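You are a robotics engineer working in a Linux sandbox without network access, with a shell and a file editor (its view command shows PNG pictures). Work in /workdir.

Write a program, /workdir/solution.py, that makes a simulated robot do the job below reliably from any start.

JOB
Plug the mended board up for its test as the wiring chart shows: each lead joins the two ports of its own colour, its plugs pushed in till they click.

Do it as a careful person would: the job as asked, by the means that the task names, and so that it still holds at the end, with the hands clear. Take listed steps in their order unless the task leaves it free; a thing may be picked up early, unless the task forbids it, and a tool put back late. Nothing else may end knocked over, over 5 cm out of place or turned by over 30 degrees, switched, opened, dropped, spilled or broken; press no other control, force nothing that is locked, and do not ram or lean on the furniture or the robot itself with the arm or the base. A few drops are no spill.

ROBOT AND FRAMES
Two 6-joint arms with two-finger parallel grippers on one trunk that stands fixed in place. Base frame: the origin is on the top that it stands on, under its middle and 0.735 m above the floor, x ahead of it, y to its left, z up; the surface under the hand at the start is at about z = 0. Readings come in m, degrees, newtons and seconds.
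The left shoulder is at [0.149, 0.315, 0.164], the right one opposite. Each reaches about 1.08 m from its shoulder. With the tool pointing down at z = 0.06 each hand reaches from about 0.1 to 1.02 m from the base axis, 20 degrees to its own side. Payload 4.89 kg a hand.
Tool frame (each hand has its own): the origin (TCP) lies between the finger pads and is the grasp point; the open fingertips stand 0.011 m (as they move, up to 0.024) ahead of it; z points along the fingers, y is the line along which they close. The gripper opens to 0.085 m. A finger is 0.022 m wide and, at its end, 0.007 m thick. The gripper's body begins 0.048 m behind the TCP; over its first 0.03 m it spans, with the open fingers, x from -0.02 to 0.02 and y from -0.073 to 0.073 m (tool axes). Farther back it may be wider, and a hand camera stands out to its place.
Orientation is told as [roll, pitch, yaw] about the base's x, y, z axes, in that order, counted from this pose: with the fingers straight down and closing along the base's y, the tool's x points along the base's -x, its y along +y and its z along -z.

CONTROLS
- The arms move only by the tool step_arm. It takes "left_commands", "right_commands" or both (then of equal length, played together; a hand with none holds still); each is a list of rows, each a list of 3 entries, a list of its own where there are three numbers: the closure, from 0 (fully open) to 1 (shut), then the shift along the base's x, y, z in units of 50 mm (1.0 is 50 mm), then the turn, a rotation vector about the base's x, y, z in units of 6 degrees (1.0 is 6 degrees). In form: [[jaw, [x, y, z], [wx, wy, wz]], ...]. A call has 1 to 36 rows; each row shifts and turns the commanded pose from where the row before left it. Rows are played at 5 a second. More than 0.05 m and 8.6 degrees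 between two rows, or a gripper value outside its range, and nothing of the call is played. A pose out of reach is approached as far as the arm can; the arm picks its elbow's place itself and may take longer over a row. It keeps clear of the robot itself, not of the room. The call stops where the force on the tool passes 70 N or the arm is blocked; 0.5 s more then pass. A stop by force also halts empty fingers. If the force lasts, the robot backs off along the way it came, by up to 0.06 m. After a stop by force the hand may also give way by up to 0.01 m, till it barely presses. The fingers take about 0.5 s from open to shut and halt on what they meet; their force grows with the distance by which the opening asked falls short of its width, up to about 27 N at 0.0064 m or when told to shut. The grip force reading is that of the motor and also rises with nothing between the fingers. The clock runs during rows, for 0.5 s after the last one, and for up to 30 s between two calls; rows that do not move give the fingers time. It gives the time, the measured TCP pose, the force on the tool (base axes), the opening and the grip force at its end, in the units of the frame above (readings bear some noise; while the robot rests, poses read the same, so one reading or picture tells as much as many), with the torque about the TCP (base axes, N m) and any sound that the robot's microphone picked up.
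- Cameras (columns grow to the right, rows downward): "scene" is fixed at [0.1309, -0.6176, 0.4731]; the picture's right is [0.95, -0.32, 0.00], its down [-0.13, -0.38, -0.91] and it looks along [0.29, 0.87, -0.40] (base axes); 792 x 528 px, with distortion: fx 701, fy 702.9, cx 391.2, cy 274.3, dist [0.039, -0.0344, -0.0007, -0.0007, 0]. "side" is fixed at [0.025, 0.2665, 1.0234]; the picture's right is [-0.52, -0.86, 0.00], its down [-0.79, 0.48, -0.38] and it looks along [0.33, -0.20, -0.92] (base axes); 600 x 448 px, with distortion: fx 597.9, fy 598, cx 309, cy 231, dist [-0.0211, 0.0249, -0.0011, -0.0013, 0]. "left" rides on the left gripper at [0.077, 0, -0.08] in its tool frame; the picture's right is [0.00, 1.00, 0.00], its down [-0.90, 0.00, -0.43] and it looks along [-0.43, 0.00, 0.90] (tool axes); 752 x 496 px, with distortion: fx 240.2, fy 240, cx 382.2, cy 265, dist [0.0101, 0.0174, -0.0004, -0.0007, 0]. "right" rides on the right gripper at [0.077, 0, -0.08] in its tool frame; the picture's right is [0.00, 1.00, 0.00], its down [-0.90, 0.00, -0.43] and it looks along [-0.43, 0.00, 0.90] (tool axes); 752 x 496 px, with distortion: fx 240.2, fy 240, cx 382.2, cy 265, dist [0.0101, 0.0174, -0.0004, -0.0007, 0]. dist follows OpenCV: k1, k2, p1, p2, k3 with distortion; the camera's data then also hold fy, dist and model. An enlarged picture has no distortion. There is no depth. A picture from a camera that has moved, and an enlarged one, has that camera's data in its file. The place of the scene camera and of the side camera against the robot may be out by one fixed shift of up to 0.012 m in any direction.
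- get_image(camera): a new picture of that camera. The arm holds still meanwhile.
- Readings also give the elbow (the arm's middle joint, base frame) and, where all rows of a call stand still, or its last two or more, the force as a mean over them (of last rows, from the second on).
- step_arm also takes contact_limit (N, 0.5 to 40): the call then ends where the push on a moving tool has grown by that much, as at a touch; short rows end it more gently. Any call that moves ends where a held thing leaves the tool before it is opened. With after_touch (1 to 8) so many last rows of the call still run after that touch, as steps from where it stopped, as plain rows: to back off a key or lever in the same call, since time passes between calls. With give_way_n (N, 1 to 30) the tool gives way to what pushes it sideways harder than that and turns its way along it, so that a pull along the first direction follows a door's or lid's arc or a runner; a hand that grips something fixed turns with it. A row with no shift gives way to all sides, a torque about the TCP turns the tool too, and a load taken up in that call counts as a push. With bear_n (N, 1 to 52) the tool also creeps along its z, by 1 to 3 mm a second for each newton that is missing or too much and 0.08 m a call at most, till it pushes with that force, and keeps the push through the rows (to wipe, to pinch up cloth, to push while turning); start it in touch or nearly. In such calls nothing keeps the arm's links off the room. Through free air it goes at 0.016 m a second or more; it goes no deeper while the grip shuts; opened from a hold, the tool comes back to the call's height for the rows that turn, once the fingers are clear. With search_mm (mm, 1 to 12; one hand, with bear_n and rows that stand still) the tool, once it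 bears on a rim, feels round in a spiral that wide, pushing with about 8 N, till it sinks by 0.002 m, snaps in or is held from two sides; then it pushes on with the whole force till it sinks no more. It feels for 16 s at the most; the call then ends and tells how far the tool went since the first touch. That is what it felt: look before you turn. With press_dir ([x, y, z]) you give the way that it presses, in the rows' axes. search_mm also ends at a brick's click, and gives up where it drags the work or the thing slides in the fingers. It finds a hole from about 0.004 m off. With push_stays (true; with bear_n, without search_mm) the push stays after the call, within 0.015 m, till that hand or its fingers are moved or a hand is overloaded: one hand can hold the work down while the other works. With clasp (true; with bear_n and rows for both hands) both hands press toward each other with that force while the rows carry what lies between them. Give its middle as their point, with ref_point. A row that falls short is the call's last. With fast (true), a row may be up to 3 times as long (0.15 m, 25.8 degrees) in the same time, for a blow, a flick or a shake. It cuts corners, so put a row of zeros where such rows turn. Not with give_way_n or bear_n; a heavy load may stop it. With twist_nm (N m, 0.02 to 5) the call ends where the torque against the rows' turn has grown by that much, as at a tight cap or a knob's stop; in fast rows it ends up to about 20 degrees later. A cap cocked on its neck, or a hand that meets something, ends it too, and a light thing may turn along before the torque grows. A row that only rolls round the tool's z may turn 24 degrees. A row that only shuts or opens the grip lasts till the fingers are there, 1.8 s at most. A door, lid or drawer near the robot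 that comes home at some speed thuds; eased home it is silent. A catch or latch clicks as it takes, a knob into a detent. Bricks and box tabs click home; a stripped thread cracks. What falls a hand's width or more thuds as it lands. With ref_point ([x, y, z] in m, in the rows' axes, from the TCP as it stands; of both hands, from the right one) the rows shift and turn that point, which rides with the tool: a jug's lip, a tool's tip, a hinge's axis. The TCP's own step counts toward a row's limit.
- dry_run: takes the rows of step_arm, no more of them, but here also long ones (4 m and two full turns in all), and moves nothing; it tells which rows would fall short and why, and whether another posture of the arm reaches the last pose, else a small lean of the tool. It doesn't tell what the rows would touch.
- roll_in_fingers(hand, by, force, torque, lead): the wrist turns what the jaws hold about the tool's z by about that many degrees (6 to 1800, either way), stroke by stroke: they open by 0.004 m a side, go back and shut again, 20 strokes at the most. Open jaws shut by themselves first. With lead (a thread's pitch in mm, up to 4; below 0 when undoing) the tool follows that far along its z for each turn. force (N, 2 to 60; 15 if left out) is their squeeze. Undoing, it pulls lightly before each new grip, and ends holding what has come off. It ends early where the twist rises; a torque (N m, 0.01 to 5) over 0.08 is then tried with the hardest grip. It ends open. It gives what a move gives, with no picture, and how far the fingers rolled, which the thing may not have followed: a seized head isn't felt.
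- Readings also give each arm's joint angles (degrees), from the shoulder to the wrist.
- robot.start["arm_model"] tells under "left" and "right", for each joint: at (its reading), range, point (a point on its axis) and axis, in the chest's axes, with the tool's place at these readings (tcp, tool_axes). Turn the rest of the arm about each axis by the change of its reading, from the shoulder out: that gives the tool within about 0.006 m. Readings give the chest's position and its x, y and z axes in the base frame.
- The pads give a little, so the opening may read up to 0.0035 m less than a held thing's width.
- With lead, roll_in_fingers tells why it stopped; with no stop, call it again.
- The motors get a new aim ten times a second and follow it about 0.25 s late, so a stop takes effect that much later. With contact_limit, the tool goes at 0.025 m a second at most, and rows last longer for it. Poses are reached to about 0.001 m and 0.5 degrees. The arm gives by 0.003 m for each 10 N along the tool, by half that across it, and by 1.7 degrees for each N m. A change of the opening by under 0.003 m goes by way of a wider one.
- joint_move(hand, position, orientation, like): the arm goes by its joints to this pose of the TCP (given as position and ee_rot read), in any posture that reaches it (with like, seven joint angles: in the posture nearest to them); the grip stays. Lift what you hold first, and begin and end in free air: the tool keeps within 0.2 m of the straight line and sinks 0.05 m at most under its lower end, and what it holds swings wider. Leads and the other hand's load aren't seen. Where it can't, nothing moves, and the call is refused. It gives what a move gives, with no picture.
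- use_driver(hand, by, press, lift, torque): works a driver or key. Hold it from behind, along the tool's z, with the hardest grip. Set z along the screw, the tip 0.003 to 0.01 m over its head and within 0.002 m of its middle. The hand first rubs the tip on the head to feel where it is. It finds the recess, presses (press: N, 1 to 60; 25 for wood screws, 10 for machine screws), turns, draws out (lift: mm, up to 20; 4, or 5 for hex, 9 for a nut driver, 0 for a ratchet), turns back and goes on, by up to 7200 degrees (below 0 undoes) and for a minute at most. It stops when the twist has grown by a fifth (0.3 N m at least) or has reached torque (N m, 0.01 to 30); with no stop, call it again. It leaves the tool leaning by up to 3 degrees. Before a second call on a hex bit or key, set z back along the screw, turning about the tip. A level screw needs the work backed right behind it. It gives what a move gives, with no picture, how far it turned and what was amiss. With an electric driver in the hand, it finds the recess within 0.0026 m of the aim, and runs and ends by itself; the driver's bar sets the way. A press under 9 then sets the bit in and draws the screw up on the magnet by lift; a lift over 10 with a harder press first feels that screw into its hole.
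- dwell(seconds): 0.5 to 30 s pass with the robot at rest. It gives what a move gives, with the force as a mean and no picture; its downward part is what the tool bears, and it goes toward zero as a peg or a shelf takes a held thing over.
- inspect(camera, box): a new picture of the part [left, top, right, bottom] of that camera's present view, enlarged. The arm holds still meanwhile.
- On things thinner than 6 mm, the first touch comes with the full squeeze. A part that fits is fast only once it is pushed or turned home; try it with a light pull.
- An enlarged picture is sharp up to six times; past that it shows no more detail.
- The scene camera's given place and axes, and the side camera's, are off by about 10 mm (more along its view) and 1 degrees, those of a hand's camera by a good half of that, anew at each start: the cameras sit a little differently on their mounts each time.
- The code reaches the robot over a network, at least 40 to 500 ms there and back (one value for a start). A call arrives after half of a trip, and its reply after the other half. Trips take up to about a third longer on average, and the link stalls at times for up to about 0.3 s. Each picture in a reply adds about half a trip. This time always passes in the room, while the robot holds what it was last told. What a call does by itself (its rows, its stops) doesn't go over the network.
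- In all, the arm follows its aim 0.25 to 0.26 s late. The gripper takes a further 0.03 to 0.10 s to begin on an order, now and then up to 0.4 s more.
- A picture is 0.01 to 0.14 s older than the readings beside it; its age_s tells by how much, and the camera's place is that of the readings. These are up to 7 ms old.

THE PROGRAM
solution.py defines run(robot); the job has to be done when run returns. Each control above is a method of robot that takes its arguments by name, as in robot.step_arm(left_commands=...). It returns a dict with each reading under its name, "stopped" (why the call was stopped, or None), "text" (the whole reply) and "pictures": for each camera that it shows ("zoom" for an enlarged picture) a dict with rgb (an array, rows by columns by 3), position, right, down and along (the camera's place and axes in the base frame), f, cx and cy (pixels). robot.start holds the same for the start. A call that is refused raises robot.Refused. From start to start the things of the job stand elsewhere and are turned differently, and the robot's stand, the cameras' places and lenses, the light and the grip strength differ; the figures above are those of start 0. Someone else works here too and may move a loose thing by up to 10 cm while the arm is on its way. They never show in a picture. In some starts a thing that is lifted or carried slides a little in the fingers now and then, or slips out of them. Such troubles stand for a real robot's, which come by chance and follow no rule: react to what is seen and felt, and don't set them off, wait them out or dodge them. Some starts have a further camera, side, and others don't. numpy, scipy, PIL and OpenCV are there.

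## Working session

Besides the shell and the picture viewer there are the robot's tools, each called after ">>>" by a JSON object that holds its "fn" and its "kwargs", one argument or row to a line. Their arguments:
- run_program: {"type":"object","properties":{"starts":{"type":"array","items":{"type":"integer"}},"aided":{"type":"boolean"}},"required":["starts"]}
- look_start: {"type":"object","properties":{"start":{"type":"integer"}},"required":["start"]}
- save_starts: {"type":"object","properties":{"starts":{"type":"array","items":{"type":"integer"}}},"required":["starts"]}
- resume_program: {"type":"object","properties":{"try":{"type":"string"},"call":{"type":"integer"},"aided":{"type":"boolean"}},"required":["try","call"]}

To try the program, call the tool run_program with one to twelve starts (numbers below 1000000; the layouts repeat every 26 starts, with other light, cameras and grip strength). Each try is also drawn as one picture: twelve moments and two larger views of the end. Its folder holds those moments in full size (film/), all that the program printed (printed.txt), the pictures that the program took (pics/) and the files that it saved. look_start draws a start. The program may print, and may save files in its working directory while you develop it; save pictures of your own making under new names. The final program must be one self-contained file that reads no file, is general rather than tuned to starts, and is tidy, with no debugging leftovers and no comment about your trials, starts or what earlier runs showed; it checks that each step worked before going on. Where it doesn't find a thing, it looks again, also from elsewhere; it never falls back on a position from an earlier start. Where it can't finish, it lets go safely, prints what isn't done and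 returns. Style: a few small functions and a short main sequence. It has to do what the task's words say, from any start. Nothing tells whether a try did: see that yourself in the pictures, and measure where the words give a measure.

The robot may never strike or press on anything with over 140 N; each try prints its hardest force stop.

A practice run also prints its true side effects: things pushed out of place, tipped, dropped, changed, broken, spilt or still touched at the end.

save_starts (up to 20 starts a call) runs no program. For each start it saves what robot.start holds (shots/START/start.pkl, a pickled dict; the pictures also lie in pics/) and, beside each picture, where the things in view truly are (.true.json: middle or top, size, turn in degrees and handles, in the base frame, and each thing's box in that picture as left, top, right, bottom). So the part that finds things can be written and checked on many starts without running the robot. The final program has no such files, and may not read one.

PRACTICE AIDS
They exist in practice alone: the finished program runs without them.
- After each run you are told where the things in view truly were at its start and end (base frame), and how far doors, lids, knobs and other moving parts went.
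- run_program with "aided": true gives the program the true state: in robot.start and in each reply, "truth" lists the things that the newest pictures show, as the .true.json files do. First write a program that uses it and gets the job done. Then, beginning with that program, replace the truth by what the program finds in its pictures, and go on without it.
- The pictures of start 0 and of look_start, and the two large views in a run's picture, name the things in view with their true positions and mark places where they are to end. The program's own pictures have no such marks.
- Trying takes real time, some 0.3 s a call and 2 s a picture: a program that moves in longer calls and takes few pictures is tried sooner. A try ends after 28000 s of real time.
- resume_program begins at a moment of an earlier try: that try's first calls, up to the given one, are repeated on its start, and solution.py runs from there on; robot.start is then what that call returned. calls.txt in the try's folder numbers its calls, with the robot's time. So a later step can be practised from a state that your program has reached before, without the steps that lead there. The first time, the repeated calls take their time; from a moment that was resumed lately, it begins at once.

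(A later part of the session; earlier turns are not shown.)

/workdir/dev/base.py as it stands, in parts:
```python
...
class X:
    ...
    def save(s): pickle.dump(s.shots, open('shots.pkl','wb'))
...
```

>>> {"fn": "run_program", "kwargs": {
  "starts": [9379,9380,9381,9382,9383,9384,9385]
}}

```text
start 9379: the program ran to its end; ended at 384 s after 228 calls; force stops 0; side effects: none; picture: runs/053_start9379/film.png
truly, at the start (base frame, m): blue lead middle [0.318, 0.316, 0.003]; blue plug middle [0.415, 0.352, 0.006], turned -124.0 degrees; blue plug middle [0.386, 0.308, 0.006], turned -124.0 degrees; green lead middle [0.232, 0.434, 0.003]; green plug middle [0.307, 0.501, 0.006], turned -63.0 degrees; green plug middle [0.331, 0.455, 0.006], turned -63.0 degrees; yellow lead middle [0.296, 0.083, 0.003]; yellow plug middle [0.392, 0.049, 0.006], turned -125.0 degrees; yellow plug middle [0.362, 0.006, 0.006], turned -125.0 degrees; red lead middle [0.253, 0.348, 0.003]; red plug middle [0.336, 0.405, 0.006], turned -70.0 degrees; red plug middle [0.353, 0.357, 0.006], turned -70.0 degrees; red scrap tray middle [0.37, 0.695, 0.014], turned -90.0 degrees; new copper stator middle [0.46, 0.815, 0.019], turned -90.0 degrees; wiring chart middle [0.646, 0.277, 0.133], turned -91.0 degrees; burnt stator middle [0.285, 0.815, 0.019], turned -90.0 degrees
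truly, at the end (base frame, m): blue lead middle [0.352, 0.41, 0.018]; blue plug middle [0.429, 0.525, 0.032], turned -90.0 degrees; blue plug middle [0.429, 0.336, 0.032], turned -90.0 degrees; green lead middle [0.336, 0.356, 0.016]; green plug middle [0.429, 0.42, 0.032], turned -90.0 degrees; green plug middle [0.429, 0.292, 0.032], turned -90.0 degrees; yellow lead middle [0.336, 0.184, 0.016]; yellow plug middle [0.429, 0.248, 0.032], turned -90.0 degrees; yellow plug middle [0.429, 0.12, 0.032], turned -90.0 degrees; red lead middle [0.356, 0.11, 0.029]; red plug middle [0.429, 0.015, 0.032], turned -90.0 degrees; red plug middle [0.429, 0.204, 0.032], turned -90.0 degrees; wiring chart middle [0.646, 0.277, 0.133], turned -91.0 degrees; power board leaflet middle [0.599, -0.39, 0.133], turned -90.0 degrees; white block capacitor middle [0.375, -0.22, 0.018], turned -90.0 degrees; finned heat sink middle [0.265, -0.205, 0.02], turned -90.0 degrees
All four leads are plugged in.

start 9380: the program ran to its end; ended at 360 s after 224 calls; force stops 0; side effects: none; picture: runs/053_start9380/film.png
truly, at the start (base frame, m): blue lead middle [0.209, 0.07, 0.003]; blue plug middle [0.281, 0.091, 0.006], turned -55.0 degrees; blue plug middle [0.311, 0.048, 0.006], turned -55.0 degrees; green lead middle [0.234, 0.295, 0.003]; green plug middle [0.296, 0.373, 0.006], turned -56.0 degrees; green plug middle [0.331, 0.331, 0.006], turned -56.0 degrees; yellow lead middle [0.148, 0.027, 0.003]; yellow plug middle [0.248, 0.041, 0.006], turned -97.0 degrees; yellow plug middle [0.241, -0.01, 0.006], turned -97.0 degrees; red lead middle [0.184, 0.257, 0.004]; red plug middle [0.287, 0.249, 0.006], turned -109.0 degrees; red plug middle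 [0.266, 0.2, 0.006], turned -108.0 degrees; red scrap tray middle [0.32, 0.595, 0.014], turned -90.0 degrees; wiring chart middle [0.592, 0.155, 0.133], turned -89.0 degrees; new copper stator middle [0.41, 0.715, 0.019], turned -90.0 degrees; burnt stator middle [0.235, 0.715, 0.019], turned -90.0 degrees
truly, at the end (base frame, m): blue lead middle [0.362, 0.358, 0.022]; blue plug middle [0.379, 0.236, 0.032], turned -90.0 degrees; blue plug middle [0.379, 0.425, 0.032], turned -90.0 degrees; green lead middle [0.286, 0.256, 0.017]; green plug middle [0.379, 0.32, 0.032], turned -90.0 degrees; green plug middle [0.379, 0.192, 0.032], turned -90.0 degrees; yellow lead middle [0.285, 0.085, 0.017]; yellow plug middle [0.379, 0.148, 0.032], turned -90.0 degrees; yellow plug middle [0.379, 0.02, 0.032], turned -91.0 degrees; red lead middle [0.337, -0.001, 0.027]; red plug middle [0.379, -0.085, 0.032], turned -90.0 degrees; red plug middle [0.379, 0.104, 0.032], turned -90.0 degrees; wiring chart middle [0.592, 0.155, 0.133], turned -89.0 degrees; white block capacitor middle [0.325, -0.32, 0.018], turned -90.0 degrees; power board leaflet middle [0.549, -0.49, 0.133], turned -90.0 degrees; blue relay middle [0.325, -0.25, 0.014], turned -90.0 degrees
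All four leads are plugged in.

start 9381: the program ran to its end; ended at 409 s after 238 calls; force stops 0; side effects: none; picture: runs/053_start9381/film.png
truly, at the start (base frame, m): blue lead middle [0.201, 0.065, 0.003]; blue plug middle [0.284, 0.123, 0.006], turned -70.0 degrees; blue plug middle [0.302, 0.075, 0.006], turned -70.0 degrees; green lead middle [0.23, 0.296, 0.003]; green plug middle [0.306, 0.363, 0.006], turned -64.0 degrees; green plug middle [0.329, 0.316, 0.006], turned -64.0 degrees; yellow lead middle [0.224, -0.126, 0.003]; yellow plug middle [0.307, -0.068, 0.006], turned -70.0 degrees; yellow plug middle [0.324, -0.117, 0.006], turned -70.0 degrees; red lead middle [0.185, 0.185, 0.003]; red plug middle [0.255, 0.258, 0.006], turned -59.0 degrees; red plug middle [0.282, 0.213, 0.006], turned -59.0 degrees; wiring chart middle [0.602, 0.177, 0.133], turned -90.0 degrees; red scrap tray middle [0.32, 0.595, 0.014], turned -90.0 degrees; new copper stator middle [0.41, 0.715, 0.019], turned -90.0 degrees; burnt stator middle [0.235, 0.715, 0.019], turned -90.0 degrees
truly, at the end (base frame, m): blue lead middle [0.306, 0.334, 0.03]; blue plug middle [0.379, 0.236, 0.032], turned -90.0 degrees; blue plug middle [0.379, 0.425, 0.032], turned -90.0 degrees; green lead middle [0.286, 0.255, 0.016]; green plug middle [0.379, 0.32, 0.032], turned -90.0 degrees; green plug middle [0.379, 0.192, 0.032], turned -90.0 degrees; yellow lead middle [0.286, 0.084, 0.017]; yellow plug middle [0.379, 0.148, 0.032], turned -90.0 degrees; yellow plug middle [0.379, 0.02, 0.032], turned -90.0 degrees; red lead middle [0.336, -0.001, 0.028]; red plug middle [0.379, -0.085, 0.032], turned -90.0 degrees; red plug middle [0.379, 0.104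, 0.032], turned -90.0 degrees; wiring chart middle [0.602, 0.177, 0.133], turned -90.0 degrees; power board leaflet middle [0.549, -0.49, 0.133], turned -90.0 degrees; white block capacitor middle [0.325, -0.32, 0.018], turned -90.0 degrees; blue relay middle [0.325, -0.25, 0.014], turned -90.0 degrees
All four leads are plugged in.

start 9382: the program ran to its end; ended at 366 s after 203 calls; force stops 0; side effects: none; picture: runs/053_start9382/film.png
truly, at the start (base frame, m): blue lead middle [0.23, 0.074, 0.003]; blue plug middle [0.331, 0.072, 0.006], turned -106.0 degrees; blue plug middle [0.317, 0.022, 0.006], turned -106.0 degrees; green lead middle [0.242, 0.458, 0.003]; green plug middle [0.343, 0.457, 0.006], turned -106.0 degrees; green plug middle [0.329, 0.407, 0.006], turned -106.0 degrees; yellow lead middle [0.193, -0.051, 0.003]; yellow plug middle [0.291, -0.027, 0.006], turned -92.0 degrees; yellow plug middle [0.29, -0.079, 0.006], turned -92.0 degrees; red lead middle [0.195, 0.216, 0.003]; red plug middle [0.296, 0.22, 0.006], turned -103.0 degrees; red plug middle [0.285, 0.169, 0.006], turned -103.0 degrees; wiring chart middle [0.603, 0.18, 0.133], turned -89.0 degrees; new copper stator middle [0.41, 0.715, 0.019], turned -90.0 degrees; blower motor leaflet middle [0.584, 0.88, 0.133], turned -90.0 degrees; red scrap tray middle [0.32, 0.595, 0.014], turned -90.0 degrees
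truly, at the end (base frame, m): blue lead middle [0.306, 0.333, 0.032]; blue plug middle [0.379, 0.236, 0.032], turned -90.0 degrees; blue plug middle [0.379, 0.425, 0.032], turned -90.0 degrees; green lead middle [0.286, 0.256, 0.016]; green plug middle [0.379, 0.32, 0.032], turned -90.0 degrees; green plug middle [0.379, 0.192, 0.032], turned -90.0 degrees; yellow lead middle [0.286, 0.084, 0.016]; yellow plug middle [0.379, 0.148, 0.032], turned -89.0 degrees; yellow plug middle [0.379, 0.02, 0.032], turned -90.0 degrees; red lead middle [0.305, 0.008, 0.029]; red plug middle [0.379, -0.085, 0.032], turned -90.0 degrees; red plug middle [0.378, 0.103, 0.032], turned -87.0 degrees; wiring chart middle [0.603, 0.18, 0.133], turned -89.0 degrees; white block capacitor middle [0.325, -0.32, 0.018], turned -90.0 degrees; power board leaflet middle [0.549, -0.49, 0.133], turned -90.0 degrees; finned heat sink middle [0.215, -0.305, 0.02], turned -90.0 degrees
All four leads are plugged in.

start 9383: the program ran to its end; ended at 387 s after 245 calls; force stops 0; side effects: none; picture: runs/053_start9383/film.png
truly, at the start (base frame, m): blue lead middle [0.27, 0.053, 0.003]; blue plug middle [0.344, 0.121, 0.006], turned -62.0 degrees; blue plug middle [0.369, 0.076, 0.006], turned -61.0 degrees; green lead middle [0.139, 0.289, 0.003]; green plug middle [0.219, 0.35, 0.006], turned -68.0 degrees; green plug middle [0.239, 0.302, 0.006], turned -68.0 degrees; yellow lead middle [0.224, -0.03, 0.003]; yellow plug middle [0.325, -0.047, 0.006], turned -114.0 degrees; yellow plug middle [0.303, -0.093, 0.006], turned -116.0 degrees; red lead middle [0.205, 0.239, 0.003]; red plug middle [0.311, 0.249, 0.006], turned -117.0 degrees; red plug middle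 [0.288, 0.203, 0.006], turned -117.0 degrees; wiring chart middle [0.597, 0.168, 0.133], turned -89.0 degrees; red scrap tray middle [0.32, 0.595, 0.014], turned -90.0 degrees; new copper stator middle [0.41, 0.715, 0.019], turned -90.0 degrees; blue relay middle [0.325, -0.25, 0.014], turned -90.0 degrees
truly, at the end (base frame, m): blue lead middle [0.305, 0.333, 0.032]; blue plug middle [0.379, 0.236, 0.032], turned -90.0 degrees; blue plug middle [0.379, 0.425, 0.032], turned -90.0 degrees; green lead middle [0.286, 0.255, 0.016]; green plug middle [0.379, 0.32, 0.032], turned -90.0 degrees; green plug middle [0.379, 0.192, 0.032], turned -90.0 degrees; yellow lead middle [0.286, 0.084, 0.016]; yellow plug middle [0.379, 0.148, 0.032], turned -90.0 degrees; yellow plug middle [0.379, 0.02, 0.032], turned -90.0 degrees; red lead middle [0.309, 0.009, 0.032]; red plug middle [0.379, -0.085, 0.033], turned -90.0 degrees; red plug middle [0.379, 0.104, 0.032], turned -90.0 degrees; wiring chart middle [0.597, 0.168, 0.133], turned -89.0 degrees; white block capacitor middle [0.325, -0.32, 0.018], turned -90.0 degrees; power board leaflet middle [0.549, -0.49, 0.133], turned -90.0 degrees; finned heat sink middle [0.215, -0.305, 0.02], turned -90.0 degrees
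All four leads are plugged in.

start 9384: the program ran to its end; ended at 430 s after 224 calls; force stops 0; side effects: none; picture: runs/053_start9384/film.png
truly, at the start (base frame, m): blue lead middle [0.25, 0.174, 0.003]; blue plug middle [0.352, 0.201, 0.006], turned -109.0 degrees; blue plug middle [0.335, 0.152, 0.006], turned -109.0 degrees; green lead middle [0.215, 0.307, 0.003]; green plug middle [0.29, 0.375, 0.006], turned -62.0 degrees; green plug middle [0.313, 0.329, 0.006], turned -63.0 degrees; yellow lead middle [0.255, -0.072, 0.003]; yellow plug middle [0.353, -0.046, 0.006], turned -90.0 degrees; yellow plug middle [0.353, -0.098, 0.006], turned -90.0 degrees; red lead middle [0.187, 0.208, 0.003]; red plug middle [0.267, 0.243, 0.006], turned -84.0 degrees; red plug middle [0.291, 0.229, 0.006], turned -73.0 degrees; wiring chart middle [0.596, 0.155, 0.133], turned -89.0 degrees; new copper stator middle [0.41, 0.715, 0.019], turned -90.0 degrees; blower motor leaflet middle [0.584, 0.88, 0.133], turned -90.0 degrees; red scrap tray middle [0.32, 0.595, 0.014], turned -90.0 degrees
truly, at the end (base frame, m): blue lead middle [0.309, 0.334, 0.029]; blue plug middle [0.379, 0.236, 0.032], turned -90.0 degrees; blue plug middle [0.379, 0.425, 0.032], turned -90.0 degrees; green lead middle [0.286, 0.255, 0.017]; green plug middle [0.379, 0.32, 0.032], turned -90.0 degrees; green plug middle [0.379, 0.192, 0.032], turned -90.0 degrees; yellow lead middle [0.285, 0.084, 0.018]; yellow plug middle [0.379, 0.148, 0.032], turned -89.0 degrees; yellow plug middle [0.379, 0.02, 0.032], turned -91.0 degrees; red lead middle [0.336, 0.0, 0.027]; red plug middle [0.379, -0.085, 0.032], turned -90.0 degrees; red plug middle [0.379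, 0.104, 0.032], turned -90.0 degrees; wiring chart middle [0.596, 0.155, 0.133], turned -89.0 degrees; power board leaflet middle [0.549, -0.49, 0.133], turned -90.0 degrees; white block capacitor middle [0.325, -0.32, 0.018], turned -90.0 degrees; blue relay middle [0.325, -0.25, 0.014], turned -90.0 degrees
All four leads are plugged in.

start 9385: the program ran to its end; ended at 470 s after 225 calls; force stops 0; side effects: none; picture: runs/053_start9385/film.png
truly, at the start (base frame, m): blue lead middle [0.202, 0.185, 0.004]; blue plug middle [0.302, 0.198, 0.007], turned -100.0 degrees; blue plug middle [0.291, 0.122, 0.006], turned -113.0 degrees; green lead middle [0.277, 0.31, 0.003]; green plug middle [0.37, 0.303, 0.006], turned -97.0 degrees; green plug middle [0.364, 0.251, 0.006], turned -97.0 degrees; yellow lead middle [0.211, -0.022, 0.003]; yellow plug middle [0.307, -0.055, 0.006], turned -124.0 degrees; yellow plug middle [0.278, -0.098, 0.006], turned -124.0 degrees; red lead middle [0.216, 0.181, 0.005]; red plug middle [0.274, 0.264, 0.006], turned -52.0 degrees; red plug middle [0.307, 0.226, 0.006], turned -49.0 degrees; red scrap tray middle [0.32, 0.595, 0.014], turned -90.0 degrees; new copper stator middle [0.41, 0.715, 0.019], turned -90.0 degrees; wiring chart middle [0.595, 0.251, 0.133], turned -90.0 degrees; burnt stator middle [0.235, 0.715, 0.019], turned -90.0 degrees
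truly, at the end (base frame, m): blue lead middle [0.308, 0.334, 0.032]; blue plug middle [0.379, 0.236, 0.032], turned -90.0 degrees; blue plug middle [0.379, 0.425, 0.032], turned -90.0 degrees; green lead middle [0.288, 0.268, 0.016]; green plug middle [0.379, 0.32, 0.032], turned -90.0 degrees; green plug middle [0.379, 0.192, 0.032], turned -90.0 degrees; yellow lead middle [0.286, 0.085, 0.017]; yellow plug middle [0.379, 0.148, 0.032], turned -90.0 degrees; yellow plug middle [0.379, 0.02, 0.032], turned -91.0 degrees; red lead middle [0.335, 0.0, 0.028]; red plug middle [0.379, -0.085, 0.032], turned -90.0 degrees; red plug middle [0.379, 0.104, 0.032], turned -90.0 degrees; wiring chart middle [0.595, 0.251, 0.133], turned -90.0 degrees; white block capacitor middle [0.325, -0.32, 0.018], turned -90.0 degrees; power board leaflet middle [0.549, -0.49, 0.133], turned -90.0 degrees; finned heat sink middle [0.215, -0.305, 0.02], turned -90.0 degrees
All four leads are plugged in.
```

```bash
cd /workdir; cmp solution.py dev/solution_v9.py && echo same; ls runs | tail -30; ls runs/053_start9382/pics | tail -20; for d in runs/05[123]_*; do echo -n "$d "; echo "calls $(wc -l < $d/calls.txt) img $(grep -c get_image $d/calls.txt) insp $(grep -c inspect $d/calls.txt) | $(tail -2 $d/printed.txt | tr '\n' ' ')"; done
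```

```text
same
050_start9163
050_start9166
050_start9189
050_start9192
051_start9360
051_start9361
051_start9362
051_start9363
051_start9364
051_start9365
051_start9366
051_start9367
051_start9368
051_start9369
051_start9370
051_start9371
052_start9372
052_start9373
052_start9374
052_start9375
052_start9376
052_start9377
052_start9378
053_start9379
053_start9380
053_start9381
053_start9382
053_start9383
053_start9384
053_start9385
206_zoom.json
206_zoom.png
216_zoom.json
216_zoom.png
222_zoom.json
222_zoom.png
224_zoom.json
224_zoom.png
227_zoom.json
227_zoom.png
229_zoom.json
229_zoom.png
231_zoom.json
231_zoom.png
233_zoom.json
233_zoom.png
235_zoom.json
235_zoom.png
237_zoom.json
237_zoom.png
runs/051_start9360 calls 247 img 21 insp 29 | All four leads are plugged in. 
runs/051_start9361 calls 235 img 21 insp 28 | All four leads are plugged in. 
runs/051_start9362 calls 203 img 19 insp 26 | All four leads are plugged in. 
runs/051_start9363 calls 203 img 19 insp 26 | All four leads are plugged in. 
runs/051_start9364 calls 208 img 19 insp 26 | All four leads are plugged in. 
runs/051_start9365 calls 218 img 20 insp 27 | All four leads are plugged in. 
runs/051_start9366 calls 219 img 20 insp 27 | All four leads are plugged in. 
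runs/051_start9367 calls 272 img 24 insp 31 | All four leads are plugged in. 
runs/051_start9368 calls 219 img 20 insp 27 | All four leads are plugged in. 
runs/051_start9369 calls 247 img 22 insp 29 | All four leads are plugged in. 
runs/051_start9370 calls 204 img 19 insp 26 | All four leads are plugged in. 
runs/051_start9371 calls 233 img 21 insp 28 | All four leads are plugged in. 
runs/052_start9372 calls 218 img 20 insp 27 | All four leads are plugged in. 
runs/052_start9373 calls 204 img 19 insp 26 | All four leads are plugged in. 
runs/052_start9374 calls 244 img 21 insp 28 | All four leads are plugged in. 
runs/052_start9375 calls 218 img 20 insp 27 | All four leads are plugged in. 
runs/052_start9376 calls 209 img 19 insp 26 | All four leads are plugged in. 
runs/052_start9377 calls 218 img 20 insp 27 | All four leads are plugged in. 
runs/052_start9378 calls 219 img 20 insp 27 | All four leads are plugged in. 
runs/053_start9379 calls 228 img 21 insp 28 | All four leads are plugged in. 
runs/053_start9380 calls 224 img 20 insp 27 | All four leads are plugged in. 
runs/053_start9381 calls 238 img 21 insp 28 | All four leads are plugged in. 
runs/053_start9382 calls 203 img 19 insp 26 | All four leads are plugged in. 
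runs/053_start9383 calls 245 img 21 insp 29 | All four leads are plugged in. 
runs/053_start9384 calls 224 img 20 insp 27 | All four leads are plugged in. 
runs/053_start9385 calls 225 img 20 insp 27 | All four leads are plugged in. 
```

```bash
cd /workdir; python3 - <<'E'
from PIL import Image
import glob
fs=sorted(glob.glob('runs/053_start9382/pics/*_zoom.png'))[-8:]
ims=[Image.open(f).convert('RGB') for f in fs]
print([i.size for i in ims])
w,h=ims[0].size
s=420/w
W,H=420,int(h*s)
m=Image.new('RGB',(W*4,H*2))
for k,i in enumerate(ims): m.paste(i.resize((W,H)),((k%4)*W,(k//4)*H))
m.save('dev/chk9382.png')
E
ls runs/053_start9382 runs/053_start9382/film; cat runs/053_start9382/printed.txt; grep -n "inspect\|get_image" runs/053_start9383/calls.txt | cut -c1-120 | head -60
```

```text
[(752, 497), (752, 497), (752, 497), (752, 497), (752, 497), (752, 497), (752, 497), (752, 497)]
runs/053_start9382:
calls.txt
film
film.png
pics
printed.txt
solution.py

runs/053_start9382/film:
00_0s.png
01_22s.png
02_53s.png
03_73s.png
04_90s.png
05_109s.png
06_140s.png
07_169s.png
08_208s.png
09_248s.png
10_311s.png
11_366s.png
All four leads are plugged in.
4:4 6.9 s get_image
6:6 10.2 s get_image
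8:8 13.1 s get_image
10:10 16.0 s get_image
12:12 18.9 s get_image
14:14 21.2 s get_image
16:16 23.5 s get_image
18:18 25.6 s get_image
20:20 28.7 s get_image
22:22 40.8 s get_image
24:24 44.4 s inspect
37:37 65.9 s get_image
39:39 69.8 s inspect
52:52 90.1 s get_image
54:54 94.0 s inspect
63:63 106.9 s inspect
69:69 118.3 s get_image
71:71 122.3 s inspect
80:80 136.4 s inspect
86:86 147.0 s get_image
88:88 150.2 s inspect
97:97 162.4 s inspect
103:103 172.6 s get_image
105:105 176.2 s inspect
114:114 190.8 s inspect
120:120 203.3 s get_image
122:122 206.8 s inspect
142:142 229.2 s get_image
144:144 232.6 s inspect
154:154 246.3 s inspect
162:162 258.1 s get_image
164:164 261.2 s inspect
173:173 273.3 s inspect
179:179 284.5 s get_image
181:181 288.1 s inspect
190:190 301.3 s inspect
196:196 311.8 s get_image
198:198 314.9 s inspect
207:207 327.6 s inspect
213:213 338.4 s get_image
215:215 341.6 s inspect
224:224 358.7 s inspect
230:230 370.7 s inspect
232:232 372.9 s inspect
234:234 374.8 s inspect
236:236 376.6 s inspect
238:238 378.4 s inspect
240:240 380.1 s inspect
242:242 382.1 s inspect
244:244 384.3 s inspect
```

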